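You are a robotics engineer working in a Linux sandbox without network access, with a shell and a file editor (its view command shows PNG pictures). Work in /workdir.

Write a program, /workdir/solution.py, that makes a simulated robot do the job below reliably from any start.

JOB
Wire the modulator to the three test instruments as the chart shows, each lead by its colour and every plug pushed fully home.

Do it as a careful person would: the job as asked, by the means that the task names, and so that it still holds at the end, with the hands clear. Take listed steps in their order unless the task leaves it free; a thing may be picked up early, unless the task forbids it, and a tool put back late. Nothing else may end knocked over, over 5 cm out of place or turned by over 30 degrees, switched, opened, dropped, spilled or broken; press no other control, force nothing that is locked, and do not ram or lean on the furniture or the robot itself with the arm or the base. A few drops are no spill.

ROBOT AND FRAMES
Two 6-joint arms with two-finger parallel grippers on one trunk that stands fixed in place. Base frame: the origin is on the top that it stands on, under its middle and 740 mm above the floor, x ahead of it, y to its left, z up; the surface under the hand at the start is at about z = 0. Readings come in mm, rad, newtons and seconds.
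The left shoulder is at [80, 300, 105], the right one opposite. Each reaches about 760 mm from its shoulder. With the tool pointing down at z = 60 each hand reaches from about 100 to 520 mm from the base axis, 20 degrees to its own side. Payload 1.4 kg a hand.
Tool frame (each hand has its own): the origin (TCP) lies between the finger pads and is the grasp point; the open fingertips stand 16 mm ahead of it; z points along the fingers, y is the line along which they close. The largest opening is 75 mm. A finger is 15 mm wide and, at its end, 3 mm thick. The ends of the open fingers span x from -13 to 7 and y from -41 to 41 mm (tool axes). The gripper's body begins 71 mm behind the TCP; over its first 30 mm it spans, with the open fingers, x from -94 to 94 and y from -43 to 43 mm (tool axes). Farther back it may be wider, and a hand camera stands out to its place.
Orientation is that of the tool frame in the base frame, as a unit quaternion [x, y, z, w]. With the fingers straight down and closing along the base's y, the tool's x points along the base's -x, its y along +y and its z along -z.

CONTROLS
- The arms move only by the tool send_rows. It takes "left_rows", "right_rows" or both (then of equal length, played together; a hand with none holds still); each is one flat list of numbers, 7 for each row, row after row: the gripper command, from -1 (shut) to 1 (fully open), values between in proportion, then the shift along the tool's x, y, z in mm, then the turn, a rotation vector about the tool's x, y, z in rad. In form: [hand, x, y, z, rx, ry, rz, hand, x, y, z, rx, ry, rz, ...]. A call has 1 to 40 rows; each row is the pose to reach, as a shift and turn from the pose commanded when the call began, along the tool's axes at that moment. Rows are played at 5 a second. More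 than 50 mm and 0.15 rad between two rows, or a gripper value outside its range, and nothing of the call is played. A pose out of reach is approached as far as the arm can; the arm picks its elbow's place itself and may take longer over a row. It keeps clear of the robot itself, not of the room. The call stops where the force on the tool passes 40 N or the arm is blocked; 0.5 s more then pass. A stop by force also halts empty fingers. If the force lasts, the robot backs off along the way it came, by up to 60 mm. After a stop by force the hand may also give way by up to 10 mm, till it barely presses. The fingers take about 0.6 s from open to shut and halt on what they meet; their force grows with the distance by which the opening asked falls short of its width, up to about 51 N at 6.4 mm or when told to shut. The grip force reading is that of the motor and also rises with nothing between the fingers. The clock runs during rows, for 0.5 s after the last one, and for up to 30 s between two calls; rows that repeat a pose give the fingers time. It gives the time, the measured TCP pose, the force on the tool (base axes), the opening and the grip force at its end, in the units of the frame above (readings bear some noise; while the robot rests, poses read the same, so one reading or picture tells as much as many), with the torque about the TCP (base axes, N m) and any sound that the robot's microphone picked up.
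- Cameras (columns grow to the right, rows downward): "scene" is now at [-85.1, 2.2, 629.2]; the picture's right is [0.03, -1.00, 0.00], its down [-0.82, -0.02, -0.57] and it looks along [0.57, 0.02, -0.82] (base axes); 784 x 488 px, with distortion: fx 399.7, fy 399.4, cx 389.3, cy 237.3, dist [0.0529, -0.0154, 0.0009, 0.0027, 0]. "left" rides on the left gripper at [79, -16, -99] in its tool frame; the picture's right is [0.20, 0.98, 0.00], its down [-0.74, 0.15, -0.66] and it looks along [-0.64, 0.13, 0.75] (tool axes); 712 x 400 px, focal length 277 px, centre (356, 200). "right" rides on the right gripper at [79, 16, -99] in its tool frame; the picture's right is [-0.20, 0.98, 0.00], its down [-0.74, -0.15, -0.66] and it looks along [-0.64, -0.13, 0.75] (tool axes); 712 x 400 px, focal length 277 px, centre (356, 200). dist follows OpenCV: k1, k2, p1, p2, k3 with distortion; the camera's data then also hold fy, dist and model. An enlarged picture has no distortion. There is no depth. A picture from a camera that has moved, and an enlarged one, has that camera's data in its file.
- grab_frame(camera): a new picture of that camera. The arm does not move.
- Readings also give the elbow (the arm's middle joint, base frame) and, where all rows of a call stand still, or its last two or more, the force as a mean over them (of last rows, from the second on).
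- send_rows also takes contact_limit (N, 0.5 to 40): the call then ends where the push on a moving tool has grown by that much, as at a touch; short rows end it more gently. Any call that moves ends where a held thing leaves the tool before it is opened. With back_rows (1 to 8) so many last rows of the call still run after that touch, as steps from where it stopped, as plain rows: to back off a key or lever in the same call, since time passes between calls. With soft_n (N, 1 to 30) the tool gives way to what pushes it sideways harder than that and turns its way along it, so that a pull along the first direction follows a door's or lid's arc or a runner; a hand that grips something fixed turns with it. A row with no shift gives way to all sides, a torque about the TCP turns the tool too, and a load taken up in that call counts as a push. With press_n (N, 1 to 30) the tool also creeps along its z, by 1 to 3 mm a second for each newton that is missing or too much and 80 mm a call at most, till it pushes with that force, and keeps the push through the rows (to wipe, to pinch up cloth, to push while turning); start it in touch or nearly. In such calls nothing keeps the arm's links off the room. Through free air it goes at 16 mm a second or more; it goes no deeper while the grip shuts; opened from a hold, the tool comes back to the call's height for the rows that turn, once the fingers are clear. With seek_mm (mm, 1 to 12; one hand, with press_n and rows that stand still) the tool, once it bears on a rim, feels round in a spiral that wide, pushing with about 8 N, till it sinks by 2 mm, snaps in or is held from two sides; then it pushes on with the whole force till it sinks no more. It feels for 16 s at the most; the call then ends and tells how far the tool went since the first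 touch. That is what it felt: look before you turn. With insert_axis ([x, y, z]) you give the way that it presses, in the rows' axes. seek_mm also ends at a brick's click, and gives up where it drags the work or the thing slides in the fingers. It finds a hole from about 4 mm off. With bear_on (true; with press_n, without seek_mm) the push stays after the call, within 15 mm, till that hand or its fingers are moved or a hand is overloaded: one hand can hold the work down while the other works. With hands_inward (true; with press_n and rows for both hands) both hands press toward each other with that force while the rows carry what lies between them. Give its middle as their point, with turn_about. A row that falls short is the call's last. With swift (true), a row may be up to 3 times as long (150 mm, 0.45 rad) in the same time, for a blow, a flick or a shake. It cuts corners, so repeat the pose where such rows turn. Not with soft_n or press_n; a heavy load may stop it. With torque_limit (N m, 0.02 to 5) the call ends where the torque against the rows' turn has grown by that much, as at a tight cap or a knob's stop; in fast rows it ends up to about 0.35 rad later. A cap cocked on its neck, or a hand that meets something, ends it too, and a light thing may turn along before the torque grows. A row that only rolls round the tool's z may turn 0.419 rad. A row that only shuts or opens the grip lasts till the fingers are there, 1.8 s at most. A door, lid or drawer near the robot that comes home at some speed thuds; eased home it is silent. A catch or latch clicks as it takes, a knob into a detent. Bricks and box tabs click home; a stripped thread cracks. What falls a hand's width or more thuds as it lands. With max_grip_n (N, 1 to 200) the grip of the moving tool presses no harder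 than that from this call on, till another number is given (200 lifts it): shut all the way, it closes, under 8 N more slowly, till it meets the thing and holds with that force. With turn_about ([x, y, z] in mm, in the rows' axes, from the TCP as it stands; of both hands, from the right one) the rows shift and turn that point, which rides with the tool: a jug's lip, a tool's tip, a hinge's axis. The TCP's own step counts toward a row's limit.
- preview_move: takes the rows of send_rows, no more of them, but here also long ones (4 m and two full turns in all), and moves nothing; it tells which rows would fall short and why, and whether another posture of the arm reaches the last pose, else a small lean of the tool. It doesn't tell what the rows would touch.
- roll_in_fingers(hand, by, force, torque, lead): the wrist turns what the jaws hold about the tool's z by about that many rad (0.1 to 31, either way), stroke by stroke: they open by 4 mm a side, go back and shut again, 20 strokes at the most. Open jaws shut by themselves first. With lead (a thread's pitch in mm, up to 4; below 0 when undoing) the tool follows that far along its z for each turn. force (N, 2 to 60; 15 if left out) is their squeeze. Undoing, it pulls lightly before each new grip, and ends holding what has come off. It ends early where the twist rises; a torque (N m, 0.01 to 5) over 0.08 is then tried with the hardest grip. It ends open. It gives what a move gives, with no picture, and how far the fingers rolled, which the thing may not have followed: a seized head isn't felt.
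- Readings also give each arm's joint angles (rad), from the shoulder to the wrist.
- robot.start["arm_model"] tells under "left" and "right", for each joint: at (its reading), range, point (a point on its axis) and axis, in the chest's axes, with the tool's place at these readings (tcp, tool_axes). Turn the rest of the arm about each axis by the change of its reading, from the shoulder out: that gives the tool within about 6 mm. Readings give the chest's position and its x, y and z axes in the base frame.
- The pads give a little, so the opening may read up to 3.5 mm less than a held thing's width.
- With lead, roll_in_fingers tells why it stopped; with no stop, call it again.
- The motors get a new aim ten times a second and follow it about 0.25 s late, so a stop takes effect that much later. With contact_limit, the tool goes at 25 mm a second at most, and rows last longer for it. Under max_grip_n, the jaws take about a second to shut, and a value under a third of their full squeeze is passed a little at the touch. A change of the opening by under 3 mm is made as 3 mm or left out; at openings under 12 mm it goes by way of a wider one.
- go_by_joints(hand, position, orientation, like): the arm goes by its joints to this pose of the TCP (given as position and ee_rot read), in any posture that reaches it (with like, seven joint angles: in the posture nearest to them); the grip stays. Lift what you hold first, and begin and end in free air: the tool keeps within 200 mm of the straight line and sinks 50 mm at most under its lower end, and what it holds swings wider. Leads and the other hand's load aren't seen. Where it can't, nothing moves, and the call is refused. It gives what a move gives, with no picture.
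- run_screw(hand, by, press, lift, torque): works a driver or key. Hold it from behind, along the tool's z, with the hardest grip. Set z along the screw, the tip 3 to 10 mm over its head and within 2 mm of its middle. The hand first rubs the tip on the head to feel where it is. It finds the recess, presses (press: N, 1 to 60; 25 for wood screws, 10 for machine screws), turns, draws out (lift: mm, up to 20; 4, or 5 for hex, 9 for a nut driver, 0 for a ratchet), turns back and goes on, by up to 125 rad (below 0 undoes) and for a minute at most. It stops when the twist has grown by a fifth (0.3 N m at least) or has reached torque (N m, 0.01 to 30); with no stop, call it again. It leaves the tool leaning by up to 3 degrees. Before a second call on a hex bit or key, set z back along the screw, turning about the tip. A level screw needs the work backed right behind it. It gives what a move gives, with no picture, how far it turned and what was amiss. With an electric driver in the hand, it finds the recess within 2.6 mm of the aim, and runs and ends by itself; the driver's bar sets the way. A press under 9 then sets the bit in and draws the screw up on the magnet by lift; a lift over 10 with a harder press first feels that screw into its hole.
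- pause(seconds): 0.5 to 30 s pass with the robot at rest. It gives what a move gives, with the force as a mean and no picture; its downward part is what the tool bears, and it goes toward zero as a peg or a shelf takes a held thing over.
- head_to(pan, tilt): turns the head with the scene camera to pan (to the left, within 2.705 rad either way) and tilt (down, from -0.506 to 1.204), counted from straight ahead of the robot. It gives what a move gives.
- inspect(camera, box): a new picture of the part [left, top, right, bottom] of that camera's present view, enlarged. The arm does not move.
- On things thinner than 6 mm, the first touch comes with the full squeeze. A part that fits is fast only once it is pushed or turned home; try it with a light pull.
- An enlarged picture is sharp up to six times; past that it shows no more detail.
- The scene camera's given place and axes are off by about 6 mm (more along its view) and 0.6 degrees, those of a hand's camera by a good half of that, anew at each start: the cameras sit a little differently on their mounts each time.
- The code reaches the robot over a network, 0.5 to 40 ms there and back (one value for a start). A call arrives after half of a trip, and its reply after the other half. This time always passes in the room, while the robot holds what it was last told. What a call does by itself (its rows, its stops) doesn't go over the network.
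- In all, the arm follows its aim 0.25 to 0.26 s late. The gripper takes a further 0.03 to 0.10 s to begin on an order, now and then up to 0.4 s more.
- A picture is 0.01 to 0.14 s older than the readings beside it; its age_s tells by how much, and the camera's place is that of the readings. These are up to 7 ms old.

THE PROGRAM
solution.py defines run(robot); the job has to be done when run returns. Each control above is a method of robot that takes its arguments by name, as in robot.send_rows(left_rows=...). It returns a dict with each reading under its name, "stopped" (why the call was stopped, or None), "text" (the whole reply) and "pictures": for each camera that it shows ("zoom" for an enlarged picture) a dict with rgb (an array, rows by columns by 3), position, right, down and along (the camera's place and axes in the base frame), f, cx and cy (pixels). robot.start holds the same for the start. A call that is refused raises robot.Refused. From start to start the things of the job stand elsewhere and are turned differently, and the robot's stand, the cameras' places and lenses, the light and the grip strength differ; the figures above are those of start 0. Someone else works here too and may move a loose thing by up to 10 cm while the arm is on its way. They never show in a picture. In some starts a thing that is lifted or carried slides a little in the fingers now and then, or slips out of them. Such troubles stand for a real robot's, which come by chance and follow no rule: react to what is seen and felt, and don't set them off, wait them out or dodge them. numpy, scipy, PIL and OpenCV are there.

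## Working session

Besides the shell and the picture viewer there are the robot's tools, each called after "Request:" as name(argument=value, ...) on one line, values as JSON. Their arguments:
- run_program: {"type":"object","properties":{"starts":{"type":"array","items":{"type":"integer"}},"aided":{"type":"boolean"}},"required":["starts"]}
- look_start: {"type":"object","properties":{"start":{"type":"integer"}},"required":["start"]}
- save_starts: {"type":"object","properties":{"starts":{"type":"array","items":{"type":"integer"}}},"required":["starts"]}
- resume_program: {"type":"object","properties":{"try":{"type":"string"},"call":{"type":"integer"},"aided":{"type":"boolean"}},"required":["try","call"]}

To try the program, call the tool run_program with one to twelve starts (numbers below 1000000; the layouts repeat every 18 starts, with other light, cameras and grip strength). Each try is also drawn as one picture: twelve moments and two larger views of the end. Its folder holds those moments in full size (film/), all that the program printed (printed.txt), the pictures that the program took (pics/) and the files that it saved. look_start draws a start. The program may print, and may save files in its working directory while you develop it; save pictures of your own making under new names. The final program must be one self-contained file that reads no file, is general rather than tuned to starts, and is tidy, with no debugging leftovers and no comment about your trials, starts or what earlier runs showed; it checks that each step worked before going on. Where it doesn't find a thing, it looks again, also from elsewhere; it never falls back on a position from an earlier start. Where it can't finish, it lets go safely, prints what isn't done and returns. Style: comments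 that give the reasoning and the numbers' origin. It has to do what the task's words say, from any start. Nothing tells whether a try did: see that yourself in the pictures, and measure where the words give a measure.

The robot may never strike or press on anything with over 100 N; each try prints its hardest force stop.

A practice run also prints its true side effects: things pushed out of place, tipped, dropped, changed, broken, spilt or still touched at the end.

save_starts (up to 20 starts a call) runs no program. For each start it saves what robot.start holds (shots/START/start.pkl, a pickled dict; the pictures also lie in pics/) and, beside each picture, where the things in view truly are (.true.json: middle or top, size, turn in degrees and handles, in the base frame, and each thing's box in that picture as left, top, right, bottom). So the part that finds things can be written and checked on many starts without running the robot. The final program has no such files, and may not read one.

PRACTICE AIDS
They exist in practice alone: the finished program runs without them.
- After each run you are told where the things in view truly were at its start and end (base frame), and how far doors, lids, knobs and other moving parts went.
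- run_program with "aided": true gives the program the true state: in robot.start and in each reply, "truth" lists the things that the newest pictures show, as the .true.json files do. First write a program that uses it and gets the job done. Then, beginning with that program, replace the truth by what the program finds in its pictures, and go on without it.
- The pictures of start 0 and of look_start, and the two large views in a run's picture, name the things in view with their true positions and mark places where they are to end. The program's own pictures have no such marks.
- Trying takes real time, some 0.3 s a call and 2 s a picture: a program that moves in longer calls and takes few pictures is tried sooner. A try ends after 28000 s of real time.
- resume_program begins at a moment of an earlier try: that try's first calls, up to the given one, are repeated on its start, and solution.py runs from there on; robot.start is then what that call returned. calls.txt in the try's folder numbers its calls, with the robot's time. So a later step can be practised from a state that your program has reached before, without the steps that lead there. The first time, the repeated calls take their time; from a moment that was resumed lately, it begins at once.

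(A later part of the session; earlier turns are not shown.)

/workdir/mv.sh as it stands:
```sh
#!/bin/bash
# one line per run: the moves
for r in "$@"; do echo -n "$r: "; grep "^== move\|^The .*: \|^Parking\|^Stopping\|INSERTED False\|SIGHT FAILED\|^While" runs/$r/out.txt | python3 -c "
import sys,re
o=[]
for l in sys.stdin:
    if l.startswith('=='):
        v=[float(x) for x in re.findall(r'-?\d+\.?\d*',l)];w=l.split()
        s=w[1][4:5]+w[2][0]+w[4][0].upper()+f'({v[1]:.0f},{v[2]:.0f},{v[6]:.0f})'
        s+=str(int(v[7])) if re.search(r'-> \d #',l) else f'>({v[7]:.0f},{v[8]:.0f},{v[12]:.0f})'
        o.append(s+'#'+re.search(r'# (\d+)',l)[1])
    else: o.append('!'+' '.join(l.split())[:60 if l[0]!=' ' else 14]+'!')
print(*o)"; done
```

Request:
run_program(starts=[18,19,20,23,24,25,26,27,28,29,30,34])

```text
start 18: the program ran to its end; ended at 651 s after 564 calls; force stops 0; side effects: none; picture: runs/029_start18/film.png
truly, at the start (base frame, mm): yellow lead middle [322.0, -64.0, 3.0]; yellow plug middle [400.0, 158.0, 7.0], turned -34.0 degrees; yellow plug middle [280.0, -293.0, 7.0], turned -172.0 degrees; white lead middle [178.0, 93.0, 3.0]; white plug middle [249.0, 317.0, 7.0], turned -33.0 degrees; white plug middle [145.0, -140.0, 7.0], turned -173.0 degrees; red lead middle [326.0, 89.0, 3.0]; red plug middle [360.0, 318.0, 7.0], turned -22.0 degrees; red plug middle [361.0, -131.0, 7.0], turned -143.0 degrees; black lead middle [290.0, -24.0, 4.0]; black plug middle [280.0, 208.0, 7.0], turned -14.0 degrees; black plug middle [332.0, -255.0, 7.0], turned -159.0 degrees; reject tray middle [395.0, 465.0, 14.0], turned -90.0 degrees; capacitor holder middle [280.0, 500.0, 6.0], turned -90.0 degrees; red thumb nut middle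 [328.0, 592.0, 110.0], turned -90.0 degrees; spacer sleeve middle [328.0, 592.0, 85.0], turned -90.0 degrees
truly, at the end (base frame, mm): yellow lead middle [389.0, 142.0, 30.0]; yellow plug middle [438.0, 282.0, 40.0], turned -90.0 degrees; yellow plug middle [438.0, 103.0, 40.0], turned -90.0 degrees; white lead middle [314.0, 185.0, 18.0]; white plug middle [438.0, 226.0, 40.0], turned -90.0 degrees; white plug middle [438.0, 145.0, 40.0], turned -90.0 degrees; red lead middle [317.0, -23.0, 17.0]; red plug middle [436.0, 61.0, 40.0], turned -91.0 degrees; red plug middle [436.0, -103.0, 40.0], turned -90.0 degrees; black lead middle [320.0, -84.0, 20.0]; black plug middle [436.0, 19.0, 40.0], turned -90.0 degrees; black plug middle [436.0, -184.0, 40.0], turned -90.0 degrees; red thumb nut middle [328.0, 592.0, 110.0], turned -90.0 degrees; new capacitor middle [280.0, 500.0, 29.0], turned -90.0 degrees; spacer sleeve middle [328.0, 592.0, 85.0], turned -90.0 degrees; capacitor holder middle [280.0, 500.0, 6.0], turned -90.0 degrees
8 2

start 19: the program ran to its end; ended at 595 s after 655 calls; force stops 0; side effects: none; picture: runs/029_start19/film.png
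truly, at the start (base frame, mm): yellow lead middle [305.0, 103.0, 3.0]; yellow plug middle [332.0, 337.0, 7.0], turned -22.0 degrees; yellow plug middle [317.0, -131.0, 7.0], turned -162.0 degrees; white lead middle [175.0, 120.0, 3.0]; white plug middle [197.0, 354.0, 7.0], turned -21.0 degrees; white plug middle [191.0, -114.0, 7.0], turned -161.0 degrees; red lead middle [345.0, 10.0, 3.0]; red plug middle [361.0, 243.0, 7.0], turned -19.0 degrees; red plug middle [366.0, -221.0, 7.0], turned -159.0 degrees; black lead middle [230.0, 41.0, 3.0]; black plug middle [232.0, 273.0, 7.0], turned -16.0 degrees; black plug middle [265.0, -189.0, 7.0], turned -156.0 degrees; reject tray middle [395.0, 465.0, 14.0], turned -90.0 degrees; capacitor holder middle [280.0, 500.0, 6.0], turned -90.0 degrees; red thumb nut middle [328.0, 592.0, 110.0], turned -90.0 degrees; spacer sleeve middle [328.0, 592.0, 85.0], turned -90.0 degrees
truly, at the end (base frame, mm): yellow lead middle [328.0, 163.0, 18.0]; yellow plug middle [438.0, 282.0, 40.0], turned -90.0 degrees; yellow plug middle [438.0, 103.0, 40.0], turned -90.0 degrees; white lead middle [316.0, 170.0, 19.0]; white plug middle [438.0, 226.0, 40.0], turned -90.0 degrees; white plug middle [438.0, 145.0, 40.0], turned -90.0 degrees; red lead middle [317.0, -21.0, 18.0]; red plug middle [436.0, 61.0, 40.0], turned -90.0 degrees; red plug middle [436.0, -103.0, 40.0], turned -90.0 degrees; black lead middle [344.0, -38.0, 25.0]; black plug middle [436.0, 20.0, 40.0], turned -92.0 degrees; black plug middle [436.0, -184.0, 40.0], turned -90.0 degrees; red thumb nut middle [328.0, 592.0, 110.0], turned -90.0 degrees; new capacitor middle [280.0, 500.0, 29.0], turned -90.0 degrees; spacer sleeve middle [328.0, 592.0,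 85.0], turned -90.0 degrees; capacitor holder middle [280.0, 500.0, 6.0], turned -90.0 degrees
8 0

start 20: the program ran to its end; ended at 738 s after 814 calls; force stops 0; side effects: none; picture: runs/029_start20/film.png
truly, at the start (base frame, mm): yellow lead middle [255.0, -18.0, 4.0]; yellow plug middle [275.0, 216.0, 7.0], turned -17.0 degrees; yellow plug middle [276.0, -251.0, 7.0], turned -160.0 degrees; white lead middle [141.0, -33.0, 3.0]; white plug middle [173.0, 200.0, 7.0], turned -23.0 degrees; white plug middle [148.0, -268.0, 7.0], turned -163.0 degrees; red lead middle [309.0, -96.0, 3.0]; red plug middle [305.0, 137.0, 7.0], turned -14.0 degrees; red plug middle [350.0, -325.0, 7.0], turned -155.0 degrees; black lead middle [253.0, 13.0, 3.0]; black plug middle [220.0, 239.0, 7.0], turned -15.0 degrees; black plug middle [334.0, -206.0, 7.0], turned -148.0 degrees; reject tray middle [345.0, 415.0, 14.0], turned -90.0 degrees; red thumb nut middle [278.0, 542.0, 110.0], turned -90.0 degrees; spacer sleeve middle [278.0, 542.0, 85.0], turned -90.0 degrees; slotted guard middle [278.0, 600.0, 95.0], turned -90.0 degrees
truly, at the end (base frame, mm): yellow lead middle [302.0, 103.0, 24.0]; yellow plug middle [388.0, 53.0, 40.0], turned -91.0 degrees; yellow plug middle [388.0, 232.0, 40.0], turned -90.0 degrees; white lead middle [293.0, 77.0, 25.0]; white plug middle [388.0, 95.0, 40.0], turned -90.0 degrees; white plug middle [388.0, 176.0, 40.0], turned -90.0 degrees; red lead middle [271.0, -51.0, 27.0]; red plug middle [386.0, -153.0, 40.0], turned -90.0 degrees; red plug middle [386.0, 11.0, 40.0], turned -90.0 degrees; black lead middle [250.0, -1.0, 26.0]; black plug middle [344.0, 5.0, 8.0], turned 118.0 degrees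; black plug middle [386.0, -31.0, 40.0], turned -44.0 degrees; red thumb nut middle [278.0, 542.0, 110.0], turned -90.0 degrees; spacer sleeve middle [278.0, 542.0, 85.0], turned -90.0 degrees; new capacitor middle [230.0, 450.0, 29.0], turned -90.0 degrees; slotted guard middle [278.0, 600.0, 95.0], turned -90.0 degrees
7 6

start 23: the program ran to its end; ended at 581 s after 603 calls; force stops 0; side effects: none; picture: runs/029_start23/film.png
truly, at the start (base frame, mm): yellow lead middle [286.0, 85.0, 4.0]; yellow plug middle [258.0, 319.0, 7.0], turned -2.0 degrees; yellow plug middle [368.0, -131.0, 7.0], turned -139.0 degrees; white lead middle [159.0, 15.0, 3.0]; white plug middle [190.0, 248.0, 7.0], turned -23.0 degrees; white plug middle [167.0, -220.0, 7.0], turned -163.0 degrees; red lead middle [310.0, 0.0, 3.0]; red plug middle [298.0, 232.0, 7.0], turned -10.0 degrees; red plug middle [357.0, -224.0, 7.0], turned -147.0 degrees; black lead middle [220.0, -17.0, 3.0]; black plug middle [238.0, 215.0, 7.0], turned -20.0 degrees; black plug middle [238.0, -248.0, 7.0], turned -160.0 degrees; reject tray middle [345.0, 415.0, 14.0], turned -90.0 degrees; red thumb nut middle [278.0, 542.0, 110.0], turned -90.0 degrees; spacer sleeve middle [278.0, 542.0, 85.0], turned -90.0 degrees; charger middle [310.0, 600.0, 56.0], turned -90.0 degrees
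truly, at the end (base frame, mm): yellow lead middle [270.0, 133.0, 24.0]; yellow plug middle [388.0, 232.0, 40.0], turned -90.0 degrees; yellow plug middle [388.0, 53.0, 40.0], turned -90.0 degrees; white lead middle [264.0, 134.0, 31.0]; white plug middle [388.0, 95.0, 40.0], turned -90.0 degrees; white plug middle [388.0, 176.0, 40.0], turned -90.0 degrees; red lead middle [280.0, -105.0, 20.0]; red plug middle [386.0, 11.0, 40.0], turned -90.0 degrees; red plug middle [386.0, -153.0, 40.0], turned -90.0 degrees; black lead middle [270.0, -127.0, 19.0]; black plug middle [386.0, -31.0, 40.0], turned -90.0 degrees; black plug middle [386.0, -234.0, 40.0], turned -90.0 degrees; red thumb nut middle [278.0, 542.0, 110.0], turned -90.0 degrees; spacer sleeve middle [278.0, 542.0, 85.0], turned -90.0 degrees; new capacitor middle [230.0, 450.0, 29.0], turned -90.0 degrees; slotted guard middle [278.0, 600.0, 95.0], turned -90.0 degrees
8 2

start 24: the program ran to its end; ended at 464 s after 439 calls; force stops 0; side effects: black lead b is still touched; picture: runs/029_start24/film.png
truly, at the start (base frame, mm): yellow lead middle [308.0, 100.0, 3.0]; yellow plug middle [316.0, 334.0, 7.0], turned -19.0 degrees; yellow plug middle [336.0, -135.0, 7.0], turned -164.0 degrees; white lead middle [147.0, 107.0, 3.0]; white plug middle [213.0, 333.0, 7.0], turned -31.0 degrees; white plug middle [119.0, -126.0, 7.0], turned -172.0 degrees; red lead middle [287.0, -2.0, 3.0]; red plug middle [281.0, 225.0, 7.0], turned -26.0 degrees; red plug middle [356.0, -225.0, 7.0], turned -152.0 degrees; black lead middle [225.0, -50.0, 3.0]; black plug middle [207.0, 182.0, 7.0], turned -11.0 degrees; black plug middle [279.0, -276.0, 7.0], turned -151.0 degrees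; reject tray middle [345.0, 465.0, 14.0], turned -90.0 degrees; new capacitor middle [230.0, 500.0, 29.0], turned -90.0 degrees; capacitor holder middle [230.0, 500.0, 6.0], turned -90.0 degrees; red thumb nut middle [278.0, 592.0, 110.0], turned -90.0 degrees
truly, at the end (base frame, mm): yellow lead middle [268.0, 184.0, 18.0]; yellow plug middle [388.0, 282.0, 40.0], turned -90.0 degrees; yellow plug middle [388.0, 103.0, 40.0], turned -90.0 degrees; white lead middle [263.0, 191.0, 19.0]; white plug middle [388.0, 226.0, 40.0], turned -90.0 degrees; white plug middle [388.0, 145.0, 40.0], turned -90.0 degrees; red lead middle [277.0, -52.0, 20.0]; red plug middle [386.0, 61.0, 40.0], turned -90.0 degrees; red plug middle [386.0, -103.0, 40.0], turned -90.0 degrees; black lead middle [271.0, -75.0, 19.0]; black plug middle [386.0, 19.0, 40.0], turned -90.0 degrees; black plug middle [386.0, -184.0, 40.0], turned -90.0 degrees; wiring chart middle [606.0, 3.0, 133.0], turned -91.0 degrees; red thumb nut middle [278.0, 592.0, 110.0], turned -90.0 degrees; new capacitor middle [230.0, 500.0, 29.0], turned -90.0 degrees; spacer sleeve middle [278.0, 592.0, 85.0], turned -90.0 degrees
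8 0

start 25: the program ran to its end; ended at 701 s after 715 calls; force stops 0; side effects: none; picture: runs/029_start25/film.png
truly, at the start (base frame, mm): yellow lead middle [303.0, -104.0, 3.0]; yellow plug middle [343.0, 128.0, 7.0], turned -25.0 degrees; yellow plug middle [301.0, -339.0, 7.0], turned -165.0 degrees; white lead middle [160.0, -91.0, 4.0]; white plug middle [160.0, 143.0, 7.0], turned -18.0 degrees; white plug middle [195.0, -322.0, 7.0], turned -154.0 degrees; red lead middle [315.0, 74.0, 3.0]; red plug middle [360.0, 302.0, 7.0], turned -26.0 degrees; red plug middle [307.0, -159.0, 7.0], turned -166.0 degrees; black lead middle [168.0, 59.0, 3.0]; black plug middle [231.0, 280.0, 7.0], turned -29.0 degrees; black plug middle [136.0, -161.0, 7.0], turned -158.0 degrees; reject tray middle [345.0, 415.0, 14.0], turned -90.0 degrees; capacitor holder middle [230.0, 450.0, 6.0], turned -90.0 degrees; red thumb nut middle [278.0, 542.0, 110.0], turned -90.0 degrees; spacer sleeve middle [278.0, 542.0, 85.0], turned -90.0 degrees
truly, at the end (base frame, mm): yellow lead middle [274.0, 166.0, 24.0]; yellow plug middle [388.0, 53.0, 40.0], turned -90.0 degrees; yellow plug middle [387.0, 232.0, 40.0], turned -91.0 degrees; white lead middle [301.0, 78.0, 25.0]; white plug middle [388.0, 95.0, 40.0], turned -90.0 degrees; white plug middle [388.0, 176.0, 40.0], turned -90.0 degrees; red lead middle [268.0, -76.0, 19.0]; red plug middle [386.0, 11.0, 40.0], turned -90.0 degrees; red plug middle [385.0, -153.0, 40.0], turned -91.0 degrees; black lead middle [270.0, -123.0, 21.0]; black plug middle [386.0, -31.0, 40.0], turned -90.0 degrees; black plug middle [386.0, -234.0, 40.0], turned -90.0 degrees; red thumb nut middle [278.0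, 542.0, 110.0], turned -90.0 degrees; spacer sleeve middle [278.0, 542.0, 85.0], turned -90.0 degrees; new capacitor middle [230.0, 450.0, 29.0], turned -90.0 degrees; slotted guard middle [278.0, 600.0, 95.0], turned -90.0 degrees
8 0

start 26: the program ran to its end; ended at 490 s after 452 calls; force stops 0; side effects: none; picture: runs/029_start26/film.png
truly, at the start (base frame, mm): yellow lead middle [247.0, -13.0, 4.0]; yellow plug middle [271.0, 210.0, 7.0], turned -37.0 degrees; yellow plug middle [272.0, -248.0, 7.0], turned -170.0 degrees; white lead middle [153.0, -8.0, 3.0]; white plug middle [182.0, 225.0, 7.0], turned -22.0 degrees; white plug middle [162.0, -243.0, 7.0], turned -163.0 degrees; red lead middle [282.0, 51.0, 4.0]; red plug middle [253.0, 280.0, 7.0], turned -12.0 degrees; red plug middle [344.0, -173.0, 7.0], turned -150.0 degrees; black lead middle [257.0, -16.0, 3.0]; black plug middle [324.0, 207.0, 7.0], turned -31.0 degrees; black plug middle [222.0, -246.0, 7.0], turned -173.0 degrees; reject tray middle [345.0, 415.0, 14.0], turned -90.0 degrees; slotted guard middle [278.0, 600.0, 95.0], turned -90.0 degrees; charger middle [310.0, 600.0, 56.0], turned -90.0 degrees; regulator board middle [278.0, 600.0, 79.0], turned -90.0 degrees
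truly, at the end (base frame, mm): yellow lead middle [273.0, 164.0, 23.0]; yellow plug middle [388.0, 53.0, 40.0], turned -90.0 degrees; yellow plug middle [388.0, 232.0, 40.0], turned -90.0 degrees; white lead middle [264.0, 140.0, 31.0]; white plug middle [388.0, 95.0, 40.0], turned -90.0 degrees; white plug middle [388.0, 176.0, 40.0], turned -90.0 degrees; red lead middle [276.0, -100.0, 19.0]; red plug middle [386.0, 11.0, 40.0], turned -90.0 degrees; red plug middle [386.0, -153.0, 40.0], turned -90.0 degrees; black lead middle [270.0, -133.0, 19.0]; black plug middle [386.0, -31.0, 40.0], turned -90.0 degrees; black plug middle [386.0, -234.0, 40.0], turned -90.0 degrees; red thumb nut middle [278.0, 542.0, 110.0], turned -90.0 degrees; spacer sleeve middle [278.0, 542.0, 85.0], turned -90.0 degrees; new capacitor middle [230.0, 450.0, 29.0], turned -90.0 degrees; slotted guard middle [278.0, 600.0, 95.0], turned -90.0 degrees
8 0

start 27: the program ran to its end; ended at 684 s after 698 calls; force stops 0; side effects: none; picture: runs/029_start27/film.png
truly, at the start (base frame, mm): yellow lead middle [261.0, -61.0, 3.0]; yellow plug middle [304.0, 167.0, 7.0], turned -32.0 degrees; yellow plug middle [281.0, -295.0, 7.0], turned -160.0 degrees; white lead middle [99.0, 85.0, 4.0]; white plug middle [154.0, 313.0, 7.0], turned -26.0 degrees; white plug middle [95.0, -146.0, 7.0], turned -158.0 degrees; red lead middle [254.0, 65.0, 4.0]; red plug middle [294.0, 293.0, 7.0], turned -22.0 degrees; red plug middle [242.0, -162.0, 7.0], turned -159.0 degrees; black lead middle [117.0, -3.0, 3.0]; black plug middle [-19.0, 138.0, 10.0], turned -77.0 degrees; black plug middle [174.0, -225.0, 8.0], turned -72.0 degrees; reject tray middle [295.0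, 465.0, 14.0], turned -90.0 degrees; wiring chart middle [550.0, -52.0, 133.0], turned -89.0 degrees; new capacitor middle [180.0, 500.0, 29.0], turned -90.0 degrees; capacitor holder middle [180.0, 500.0, 6.0], turned -90.0 degrees
truly, at the end (base frame, mm): yellow lead middle [251.0, 220.0, 38.0]; yellow plug middle [338.0, 103.0, 40.0], turned -90.0 degrees; yellow plug middle [338.0, 282.0, 40.0], turned -90.0 degrees; white lead middle [215.0, 187.0, 17.0]; white plug middle [338.0, 226.0, 40.0], turned -90.0 degrees; white plug middle [338.0, 145.0, 40.0], turned -90.0 degrees; red lead middle [251.0, -39.0, 19.0]; red plug middle [336.0, 61.0, 40.0], turned -91.0 degrees; red plug middle [336.0, -103.0, 40.0], turned -90.0 degrees; black lead middle [220.0, -78.0, 22.0]; black plug middle [336.0, 19.0, 40.0], turned 90.0 degrees; black plug middle [336.0, -184.0, 40.0], turned -72.0 degrees; red thumb nut middle [228.0, 592.0, 110.0], turned -90.0 degrees; spacer sleeve middle [228.0, 592.0, 85.0], turned -90.0 degrees; reject tray middle [295.0, 465.0, 14.0], turned -90.0 degrees; new capacitor middle [180.0, 500.0, 29.0], turned -90.0 degrees
8 0

start 28: the program ran to its end; ended at 576 s after 612 calls; force stops 0; side effects: none; picture: runs/029_start28/film.png
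truly, at the start (base frame, mm): yellow lead middle [213.0, 94.0, 3.0]; yellow plug middle [269.0, 322.0, 7.0], turned -29.0 degrees; yellow plug middle [194.0, -140.0, 7.0], turned -169.0 degrees; white lead middle [118.0, 14.0, 3.0]; white plug middle [132.0, 249.0, 7.0], turned -19.0 degrees; white plug middle [142.0, -219.0, 7.0], turned -159.0 degrees; red lead middle [230.0, -46.0, 3.0]; red plug middle [257.0, 186.0, 7.0], turned -22.0 degrees; red plug middle [239.0, -278.0, 7.0], turned -162.0 degrees; black lead middle [166.0, 9.0, 3.0]; black plug middle [176.0, 241.0, 7.0], turned -18.0 degrees; black plug middle [193.0, -222.0, 7.0], turned -158.0 degrees; reject tray middle [295.0, 465.0, 14.0], turned -90.0 degrees; wiring chart middle [558.0, 39.0, 133.0], turned -90.0 degrees; new capacitor middle [180.0, 500.0, 29.0], turned -90.0 degrees; capacitor holder middle [180.0, 500.0, 6.0], turned -90.0 degrees
truly, at the end (base frame, mm): yellow lead middle [218.0, 186.0, 18.0]; yellow plug middle [338.0, 282.0, 40.0], turned -90.0 degrees; yellow plug middle [338.0, 103.0, 40.0], turned -91.0 degrees; white lead middle [215.0, 185.0, 23.0]; white plug middle [338.0, 226.0, 40.0], turned 90.0 degrees; white plug middle [338.0, 145.0, 40.0], turned 90.0 degrees; red lead middle [227.0, -50.0, 20.0]; red plug middle [336.0, 61.0, 40.0], turned -90.0 degrees; red plug middle [335.0, -103.0, 40.0], turned -90.0 degrees; black lead middle [220.0, -84.0, 18.0]; black plug middle [336.0, 19.0, 40.0], turned -90.0 degrees; black plug middle [336.0, -184.0, 40.0], turned -90.0 degrees; red thumb nut middle [228.0, 592.0, 110.0], turned -90.0 degrees; spacer sleeve middle [228.0, 592.0, 85.0], turned -90.0 degrees; reject tray middle [295.0, 465.0, 14.0], turned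 -90.0 degrees; new capacitor middle [180.0, 500.0, 29.0], turned -90.0 degrees
8 0

start 29: the program ran to its end; ended at 696 s after 680 calls; force stops 0; side effects: none; picture: runs/029_start29/film.png
truly, at the start (base frame, mm): yellow lead middle [275.0, 87.0, 3.0]; yellow plug middle [346.0, 311.0, 7.0], turned -33.0 degrees; yellow plug middle [241.0, -146.0, 7.0], turned -173.0 degrees; white lead middle [136.0, 30.0, 3.0]; white plug middle [137.0, 265.0, 7.0], turned -15.0 degrees; white plug middle [174.0, -202.0, 7.0], turned -156.0 degrees; red lead middle [347.0, -79.0, 3.0]; red plug middle [366.0, 153.0, 7.0], turned -20.0 degrees; red plug middle [364.0, -311.0, 7.0], turned -160.0 degrees; black lead middle [205.0, 18.0, 3.0]; black plug middle [225.0, 250.0, 7.0], turned -20.0 degrees; black plug middle [222.0, -214.0, 7.0], turned -161.0 degrees; reject tray middle [345.0, 415.0, 14.0], turned -90.0 degrees; red thumb nut middle [278.0, 542.0, 110.0], turned -90.0 degrees; slotted guard middle [278.0, 600.0, 95.0], turned -90.0 degrees; charger middle [310.0, 600.0, 56.0], turned -90.0 degrees
truly, at the end (base frame, mm): yellow lead middle [277.0, 125.0, 17.0]; yellow plug middle [388.0, 232.0, 40.0], turned -91.0 degrees; yellow plug middle [388.0, 53.0, 40.0], turned -90.0 degrees; white lead middle [292.0, 151.0, 15.0]; white plug middle [96.0, 121.0, 7.0], turned 84.0 degrees; white plug middle [388.0, 95.0, 40.0], turned -91.0 degrees; red lead middle [277.0, -101.0, 20.0]; red plug middle [386.0, 11.0, 40.0], turned -90.0 degrees; red plug middle [386.0, -153.0, 40.0], turned -90.0 degrees; black lead middle [271.0, -125.0, 20.0]; black plug middle [386.0, -31.0, 40.0], turned -90.0 degrees; black plug middle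 [386.0, -234.0, 40.0], turned -90.0 degrees; red thumb nut middle [278.0, 542.0, 110.0], turned -90.0 degrees; spacer sleeve middle [278.0, 542.0, 85.0], turned -90.0 degrees; new capacitor middle [230.0, 450.0, 29.0], turned -90.0 degrees; slotted guard middle [278.0, 600.0, 95.0], turned -90.0 degrees
7 1

start 30: the program ran to its end; ended at 951 s after 901 calls; force stops 2, the hardest at 40 N; side effects: black lead a is still touched; picture: runs/029_start30/film.png
truly, at the start (base frame, mm): yellow lead middle [263.0, -165.0, 3.0]; yellow plug middle [301.0, 67.0, 7.0], turned -25.0 degrees; yellow plug middle [262.0, -400.0, 7.0], turned -165.0 degrees; white lead middle [142.0, -189.0, 3.0]; white plug middle [112.0, 44.0, 7.0], turned -8.0 degrees; red lead middle [208.0, -2.0, 3.0]; red plug middle [178.0, 229.0, 7.0], turned -7.0 degrees; red plug middle [285.0, -221.0, 7.0], turned -142.0 degrees; black lead middle [133.0, -36.0, 3.0]; black plug middle [126.0, 196.0, 7.0], turned -14.0 degrees; black plug middle [177.0, -264.0, 7.0], turned -154.0 degrees; reject tray middle [295.0, 365.0, 14.0], turned -90.0 degrees; wiring chart middle [545.0, -94.0, 133.0], turned -90.0 degrees; red thumb nut middle [228.0, 492.0, 110.0], turned -90.0 degrees; spacer sleeve middle [228.0, 492.0, 85.0], turned -90.0 degrees; charger leaflet middle [534.0, 550.0, 133.0], turned -90.0 degrees
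truly, at the end (base frame, mm): yellow lead middle [247.0, 125.0, 22.0]; yellow plug middle [338.0, 3.0, 40.0], turned -91.0 degrees; yellow plug middle [338.0, 182.0, 40.0], turned -90.0 degrees; white lead middle [220.0, 111.0, 19.0]; white plug middle [338.0, 126.0, 40.0], turned -90.0 degrees; white plug middle [338.0, 45.0, 40.0], turned -91.0 degrees; red lead middle [219.0, -137.0, 19.0]; red plug middle [332.0, -39.0, 40.0], turned -90.0 degrees; red plug middle [336.0, -203.0, 40.0], turned -90.0 degrees; black lead middle [300.0, -130.0, 22.0]; black plug middle [336.0, -81.0, 40.0], turned -89.0 degrees; black plug middle [335.0, -284.0, 40.0], turned -165.0 degrees; wiring chart middle [545.0, -94.0, 133.0], turned -90.0 degrees; red thumb nut middle [228.0, 492.0, 110.0], turned -90.0 degrees; spacer sleeve middle [228.0, 492.0, 85.0], turned -90.0 degrees; slotted guard middle [228.0, 550.0, 95.0], turned -90.0 degrees
8 1

start 34: the program ran to its end; ended at 539 s after 489 calls; force stops 0; side effects: none; picture: runs/029_start34/film.png
truly, at the start (base frame, mm): yellow lead middle [271.0, 6.0, 4.0]; yellow plug middle [238.0, 236.0, 8.0], turned -100.0 degrees; yellow plug middle [265.0, -220.0, 8.0], turned -111.0 degrees; white lead middle [235.0, 1.0, 4.0]; white plug middle [310.0, 223.0, 7.0], turned -32.0 degrees; white plug middle [189.0, -229.0, 7.0], turned -176.0 degrees; red lead middle [330.0, -138.0, 3.0]; red plug middle [388.0, 87.0, 7.0], turned -30.0 degrees; red plug middle [308.0, -370.0, 7.0], turned -171.0 degrees; black lead middle [236.0, -77.0, 3.0]; black plug middle [249.0, 145.0, 7.0], turned -35.0 degrees; black plug middle [261.0, -306.0, 7.0], turned -159.0 degrees; reject tray middle [395.0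, 365.0, 14.0], turned -90.0 degrees; new capacitor middle [280.0, 400.0, 29.0], turned -90.0 degrees; capacitor holder middle [280.0, 400.0, 6.0], turned -90.0 degrees; slotted guard middle [328.0, 550.0, 95.0], turned -90.0 degrees
truly, at the end (base frame, mm): yellow lead middle [339.0, 52.0, 23.0]; yellow plug middle [438.0, 182.0, 40.0], turned 91.0 degrees; yellow plug middle [438.0, 3.0, 40.0], turned 85.0 degrees; white lead middle [347.0, 32.0, 17.0]; white plug middle [438.0, 126.0, 40.0], turned -90.0 degrees; white plug middle [438.0, 45.0, 40.0], turned -89.0 degrees; red lead middle [318.0, -130.0, 20.0]; red plug middle [436.0, -39.0, 40.0], turned -90.0 degrees; red plug middle [436.0, -203.0, 40.0], turned -90.0 degrees; black lead middle [321.0, -184.0, 18.0]; black plug middle [436.0, -81.0, 40.0], turned -90.0 degrees; black plug middle [436.0, -284.0, 40.0], turned -90.0 degrees; red thumb nut middle [328.0, 492.0, 110.0], turned -90.0 degrees; spacer sleeve middle [328.0, 492.0, 85.0], turned -90.0 degrees; slotted guard middle [328.0, 550.0, 95.0], turned -90.0 degrees; new capacitor middle [280.0, 400.0, 29.0], turned -90.0 degrees
8 0
```

```bash
cd /workdir; ./mv.sh 029_start18 029_start19 029_start20 029_start24 029_start29 029_start30; for s in 18 19 20 23 24 25 26 27 28 29 30 34; do echo $s $(grep "^seats" runs/029_start$s/out.txt | tail -1); done; cat runs/029_start*/out.txt | grep -c None
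```

```text
029_start18: TrR(370,-124,-52)>(389,-433,-69)#51 TbR(338,-244,-66)>(349,-413,-68)#81 wL(257,321,60)1#96 yL(406,164,57)0#134 wL(164,-108,-102)2#174 bR(298,56,80)5#214 rR(346,36,68)4#251 !The red plug: the plug sits badly in the fingers! rL(352,49,40)4#271 yL(296,-67,-126)>(247,-23,-126)#332 yL(252,-24,-148)3#351 !The yellow plug: stopped in row 1 (left hand): the arm was b! yL(266,-13,-104)3#402 !INSERTED False! rR(371,-306,-68)7#483 bR(327,-311,-49)8#524
029_start19: TrR(374,-229,-68)>(382,-447,-70)#66 TbR(271,-194,-64)>(303,-425,-66)#107 yL(347,330,66)0#128 TwR(200,-117,-71)>(224,-324,-67)#197 bR(257,41,81)5#219 !INSERTED False! wR(226,-321,-65)>(166,-258,-73)#345 wL(169,-258,-76)2#368 wL(204,234,64)>(255,290,53)#424 wL(256,288,52)1#441 yL(323,-121,-73)3#483 rR(370,23,78)4#536 rR(373,-346,-66)7#576 bR(282,-157,-46)8#616
029_start20: TrR(353,-337,-64)>(333,-498,-74)#52 TbR(340,-218,-55)>(273,-498,-83)#72 wR(176,193,68)2#86 yR(278,208,75)3#143 yL(274,-261,-58)0#180 !INSERTED False! rR(308,-27,82)7#279 wL(151,-271,-90)1#339 !The white plug: out of reach! bL(356,17,-136)>(233,87,54)#382 !The black plug: out of reach! bL(301,20,-107)5#414 !The black plug: the plug is not where it was seen! bL(356,17,-135)>(233,87,54)#457 !The black plug: out of reach! CwL(150,-206,-102)>(253,-98,-132)#507 wL(220,-192,-68)1#545 bL(298,16,-114)>(253,-63,-90)#632 !The black plug: the arm does not get to its place! TbR(355,6,-138)>(193,-298,-101)#668 !The black plug: the fingers did not close on it alone! bR(363,6,-140)>(233,-88,-126)#700 bL(230,-98,-149)5#727 rR(342,-531,-66)4#767
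029_start24: TrR(374,-218,-60)>(349,-432,-75)#47 TbR(294,-266,-56)>(329,-412,-59)#73 wL(227,341,60)1#88 yL(330,343,73)0#131 wL(136,-116,-97)2#176 yL(350,-108,-76)3#219 rR(311,43,89)4#259 bR(237,55,84)5#301 bR(324,-370,-62)8#341 rR(341,-331,-63)7#387 bR(402,-176,0)8#425
029_start29: CrR(348,-245,100)>(333,-420,85)#51 !The red cord: it has slipped! TbR(226,-202,-66)>(254,-460,-67)#92 yL(345,310,56)0#113 TwR(181,-192,-67)>(213,-341,-61)#195 wR(216,-332,-60)2#216 CwL(266,15,-129)>(332,160,-118)#269 CwR(316,90,-119)>(332,140,-119)#294 CwR(318,93,-126)>(272,160,-111)#319 CwL(305,109,-125)>(332,180,-113)#347 CwL(347,170,-135)>(332,220,-126)#373 CyL(248,112,-100)>(272,140,-108)#400 yL(246,-101,-73)3#423 rR(362,-10,75)4#472 bR(231,10,79)5#525 bR(252,-411,-72)8#572 rR(334,-376,-63)7#629
029_start30: TrR(280,-221,-52)>(215,-538,-82)#51 TbR(170,-263,-61)>(195,-538,-68)#81 yR(294,66,68)3#95 wR(107,43,83)1#132 yR(256,-396,-82)>(274,-278,-72)#184 yR(295,-326,-82)>(254,-303,-72)#207 yR(264,-334,-92)>(234,-253,-90)#240 yR(236,-282,-126)>(234,-228,-90)#269 yR(234,-250,-132)>(254,-103,-54)#297 yL(273,-113,-73)0#313 bR(164,-62,78)>(174,22,72)#376 bR(173,17,68)5#394 CwL(174,23,-88)>(194,182,-94)#445 CwL(212,27,-72)>(194,122,-80)#468 wL(203,-7,-45)2#487 !INSERTED False! rR(229,-64,66)4#558 !INSERTED False! !INSERTED False! !INSERTED False! !The red plug: the plug does not go in! rL(240,-64,18)4#691 rR(228,-437,-70)7#765 bR(160,-272,-94)>(234,-353,-72)#826 bR(236,-349,-90)8#847 bR(329,-80,0)5#887
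18 seats 1:0.2 0:-0.1 2:-0.0 5:0.3 4:0.4 3:-0.4 7:-0.3 8:0.4
19 seats 0:0.0 5:0.6 2:-0.2 1:-0.2 3:-0.2 4:-0.3 7:-0.2 8:0.5
20 seats 2:0.2 3:0.4 0:0.1 7:-0.1 1:0.5 5:0.2 4:-0.2
23 seats 3:-0.1 2:0.1 0:-0.1 1:0.5 4:-0.1 5:-1.3 8:0.6 7:-0.1
24 seats 1:0.2 0:0.1 2:0.1 3:-0.2 4:-0.1 5:0.1 8:1.3 7:-0.2
25 seats 3:-0.1 2:-0.1 0:0.6 1:-0.2 4:-0.2 5:1.2 7:0.3 8:1.1
26 seats 3:-0.1 2:-0.2 0:-0.2 1:-0.1 5:1.1 4:-0.2 7:-0.0 8:-0.6
27 seats 3:0.5 7:-0.2 1:-0.1 2:-0.1 0:0.2 8:0.3 4:-0.2 5:1.1
28 seats 0:-0.0 1:0.6 2:-0.2 3:-0.2 4:-0.2 5:-0.7 7:0.7 8:-0.2
29 seats 0:0.2 2:-0.1 3:-0.2 4:-0.1 5:0.4 8:0.9 7:-0.2
30 seats 3:0.1 1:-0.2 0:-0.0 5:1.3 2:-0.3 4:3.8 7:-0.2 8:1.0
34 seats 1:-0.2 3:-0.3 2:-0.2 0:0.2 4:-0.3 5:1.1 8:0.5 7:-0.3
0
```

```bash
cd /workdir && for s in 24 30; do tail -22 runs/029_start$s/out.txt | cut -c1-150; cat runs/029_start$s/crash.txt; done; tail -4 runs/029_start24/replies.txt | cut -c1-400
```

```text
     sight [-3.7 -0.5 -0. ] [-0.1 -0.2 -0. ] F [-1.7 -1.3  0.5] # 404
     sight [-1.4  0.3 -0. ] [-0.3  0.1  0.1] F [-5.8 -2.3  2.3] # 406
     sight [-0.3  0.2 -0.2] [-0.3  0.3  0.3] F [-5.5 -0.8  6. ] # 408
     sight [-0.1  0.2 -0.2] [-0.2  0.6  0.4] F [-8.2 -2.9  6.4] # 410
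     push [-0.1  0.2 -0.2] [-0.2  0.6  0.4] F [-8.2 -2.9  6.4] # 410
     push [ 2.3 -0.4  0.5] [ 0.1  0.3 -0.1] F [-10.6  -1.3   5.3] # 411
     push [ 5.5 -0.8  1.4] [ 0.2 -0.7 -0.2] F [-14.2  -0.2   5.5] # 412
     pushed True [10.3 -1.   1.9] [-0.2 -0.7 -0.6] F [-16.9  -4.9   0.5] # 413 heard: snap
     INSERTED True [8.2 0.2 0.4] [0.1 0.4 0.4] F [-4.  -3.   1.2] # 414
     open [389.7 -95.3  51.2] [ 179.9   39.8 -179.3] F [-4.  -3.   1.2] # 414
seats 1:0.2 0:0.1 2:0.1 3:-0.2 4:-0.1 5:0.1 8:1.3 7:-0.2
== move black 1.0 right [ 402.4 -176.3   40. ] [0.  0.  0.4] -> 8 # 425 t 448.1
     sight [ 356.5 -177.6   86.3] [ 179.3   40.1 -179.9] F [ 0.6 -0.8  1.5] # 427
     sight [ 356.8 -176.7   82.1] [-179.9   39.6 -179.6] F [-2.5 -2.2 -0.9] # 429
     sight [ 373.9 -174.    66.6] [-180.    40.3  179.9] F [0.4 1.3 0.9] # 431
     sight [ 382.  -177.3   55.3] [-179.8   40.1 -179.9] F [-2.  -0.1 -0.1] # 433
     push [7.7 0.  0. ] [0. 0. 0.] F [-1.2  0.1  0.8] # 435
     push [ 8.6 -1.1  0.2] [-0.2  0.1 -0.3] F [-9.2 -2.6  1.1] # 436
     push [ 9.5 -1.4  1. ] [-0.1 -0.1 -0.3] F [-11.8   0.7   2.7] # 437
     push [10.5 -1.5  1.6] [ 0.1 -0.  -0.3] F [-16.4  -3.1   0.2] # 438
CRASH
END plugged {1: 'white', 0: 'yellow', 2: 'white', 3: 'yellow', 4: 'red', 5: 'black', 8: 'black', 7: 'red'} t 464.5
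Traceback (most recent call last):
  File "solution.py", line 1711, in run
    try: job.work()
         ~~~~~~~~^^
  File "solution.py", line 1610, in work
    self.make(move)
    ~~~~~~~~~^^^^^^
  File "solution.py", line 1662, in g
    r=f(*a,**k)
  File "solution.py", line 1582, in make
    self.press_again(move)
    ~~~~~~~~~~~~~~~~^^^^^^
  File "solution.py", line 1557, in press_again
    insertion.push(20)      # it has passed its snap before, and slides under 12 N
    ~~~~~~~~~~~~~~^^^^
  File "solution.py", line 1663, in g
    if after: after(r,*a,**k)
              ~~~~~^^^^^^^^^^
TypeError: <lambda>() takes 2 positional arguments but 3 were given
     sight [-3.4 -0.9 -1.1] [-0.1  0.5  0.1] F [-2.5 -1.5 -1.4] # 866
     sight [-0.7 -0.2  0.3] [0.1 0.4 0.2] F [-2.4 -0.4 -1.9] # 868
     sight [-0.2  0.1 -0.1] [-0.   0.5  0.2] F [-4.6 -0.7  3.8] # 870
     sight [ 0.4  0.2 -0.5] [-0.   0.9  0.1] F [-10.   -2.2   8.9] # 872
     push [ 0.4  0.2 -0.5] [-0.   0.9  0.1] F [-10.   -2.2   8.9] # 872
     push [2.7 0.2 1.3] [-0.2 -0.4 -0.2] F [-4.2 -0.7  3.8] # 873
     push [ 5.9 -1.2  1.7] [-0.3 -0.4 -0.4] F [-13.3  -0.1   1.9] # 874
     pushed True [10.7 -0.7  2.7] [-0.2 -0.9 -0.5] F [-9.5  0.4 -1. ] # 875 heard: snap
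     INSERTED True [ 8.2 -1.   0.4] [ 0.1  0.6 -0.1] F [1.4 1.7 1.8] # 876
     open [ 316.3 -284.3   52.5] [179.8  33.1 179.9] F [1.4 1.7 1.8] # 876
seats 3:0.1 1:-0.2 0:-0.0 5:1.3 2:-0.3 4:3.8 7:-0.2 8:1.0
== move black 1.0 right [328.8 -80.3  40. ] [0.  0.  0.1] -> 5 # 887 t 932.4
     sight [288.2 -80.8  83.9] [-179.    42.3  179.5] F [0.6 1.6 2.1] # 889
     sight [284.8 -80.3  84.3] [-180.    40.4  179.9] F [-1.3 -1.  -1.6] # 891
     sight [299.8 -81.2  68.2] [-179.9   39.7 -179.8] F [-1.5 -1.2  0.5] # 893
     sight [309.7 -80.6  55.7] [-179.9   39.7 -179.8] F [-1.   0.2  1.7] # 895
     push [ 7.7  0.  -0. ] [0. 0. 0.] F [-1.9 -1.8  0.2] # 897
     push [ 9.  -1.1  0.3] [-0.1 -0.2 -0.1] F [-5.1 -2.   0.8] # 898
     push [10.  -1.8  1. ] [-0.1 -0.4  0.1] F [-9.3  1.9  3.1] # 899
     push [10.7 -1.7  1.2] [-0.8 -0.2 -0.2] F [-15.2  -5.3   2.1] # 900
CRASH
END plugged {3: 'yellow', 1: 'white', 0: 'yellow', 5: 'black', 2: 'white', 4: 'red', 7: 'red', 8: 'black'} t 951.1
Traceback (most recent call last):
  File "solution.py", line 1711, in run
    try: job.work()
         ~~~~~~~~^^
  File "solution.py", line 1610, in work
    self.make(move)
    ~~~~~~~~~^^^^^^
  File "solution.py", line 1662, in g
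    r=f(*a,**k)
  File "solution.py", line 1582, in make
    self.press_again(move)
    ~~~~~~~~~~~~~~~~^^^^^^
  File "solution.py", line 1557, in press_again
    insertion.push(20)      # it has passed its snap before, and slides under 12 N
    ~~~~~~~~~~~~~~^^^^
  File "solution.py", line 1663, in g
    if after: after(r,*a,**k)
              ~~~~~^^^^^^^^^^
TypeError: <lambda>() takes 2 positional arguments but 3 were given
#436 send_rows {'right_rows': (3, [-1.0, -15.27, 1.34, 1.41, 0.0, -0.06, 0.02])} :: t: 461.1 | right_position: [372.9, -184.8, 50.8] | right_ee_rot: [-0.029, 0.941, -0.015, 0.338] | right_contact_force: [-9.2, -2.6, 1.1] | right_moment: [0.0, -0.09, -0.05] | right_grip_width: 12.8 | right_grasp_force: 51.6 | right_joint angles: [0.461, -0.098, 0.0, 2.321, 0.286, 1.864, 0.302]
#437 send_rows {'right_rows': (3, [-1.0, -15.69, 2.0, 1.93, -0.0, -0.06, 0.02])} :: t: 462.2 | right_position: [373.7, -185.2, 51.4] | right_ee_rot: [-0.029, 0.94, -0.014, 0.34] | right_contact_force: [-11.8, 0.7, 2.7] | right_moment: [0.02, -0.12, -0.05] | right_grip_width: 12.8 | right_grasp_force: 52.2 | right_joint angles: [0.459, -0.099, 0.0, 2.323, 0.281, 1.866, 0.3]
#438 send_rows {'right_rows': (3, [-1.0, -15.38, 2.26, 2.3, -0.0, -0.06, 0.02])} :: t: 463.4 | right_position: [374.7, -185.2, 52.1] | right_ee_rot: [-0.028, 0.94, -0.012, 0.339] | right_contact_force: [-16.4, -3.1, 0.2] | right_moment: [0.03, -0.16, -0.04] | right_grip_width: 12.8 | right_grasp_force: 52.1 | right_joint angles: [0.454, -0.099, 0.0, 2.32, 0.283, 1.857, 0.298]
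#439 send_rows {'right_rows': (3, [-1.0, -15.23, 2.31, 2.75, 0.0, -0.06, 0.02])} :: t: 464.5 | right_position: [375.3, -184.9, 52.5] | right_ee_rot: [-0.03, 0.94, -0.018, 0.339] | right_contact_force: [-20.0, -4.1, 3.2] | right_moment: [0.14, -0.1, -0.01] | right_grip_width: 12.8 | right_grasp_force: 51.7 | right_joint angles: [0.459, -0.093, 0.0, 2.309, 0.29, 1.869, 0.297]
```

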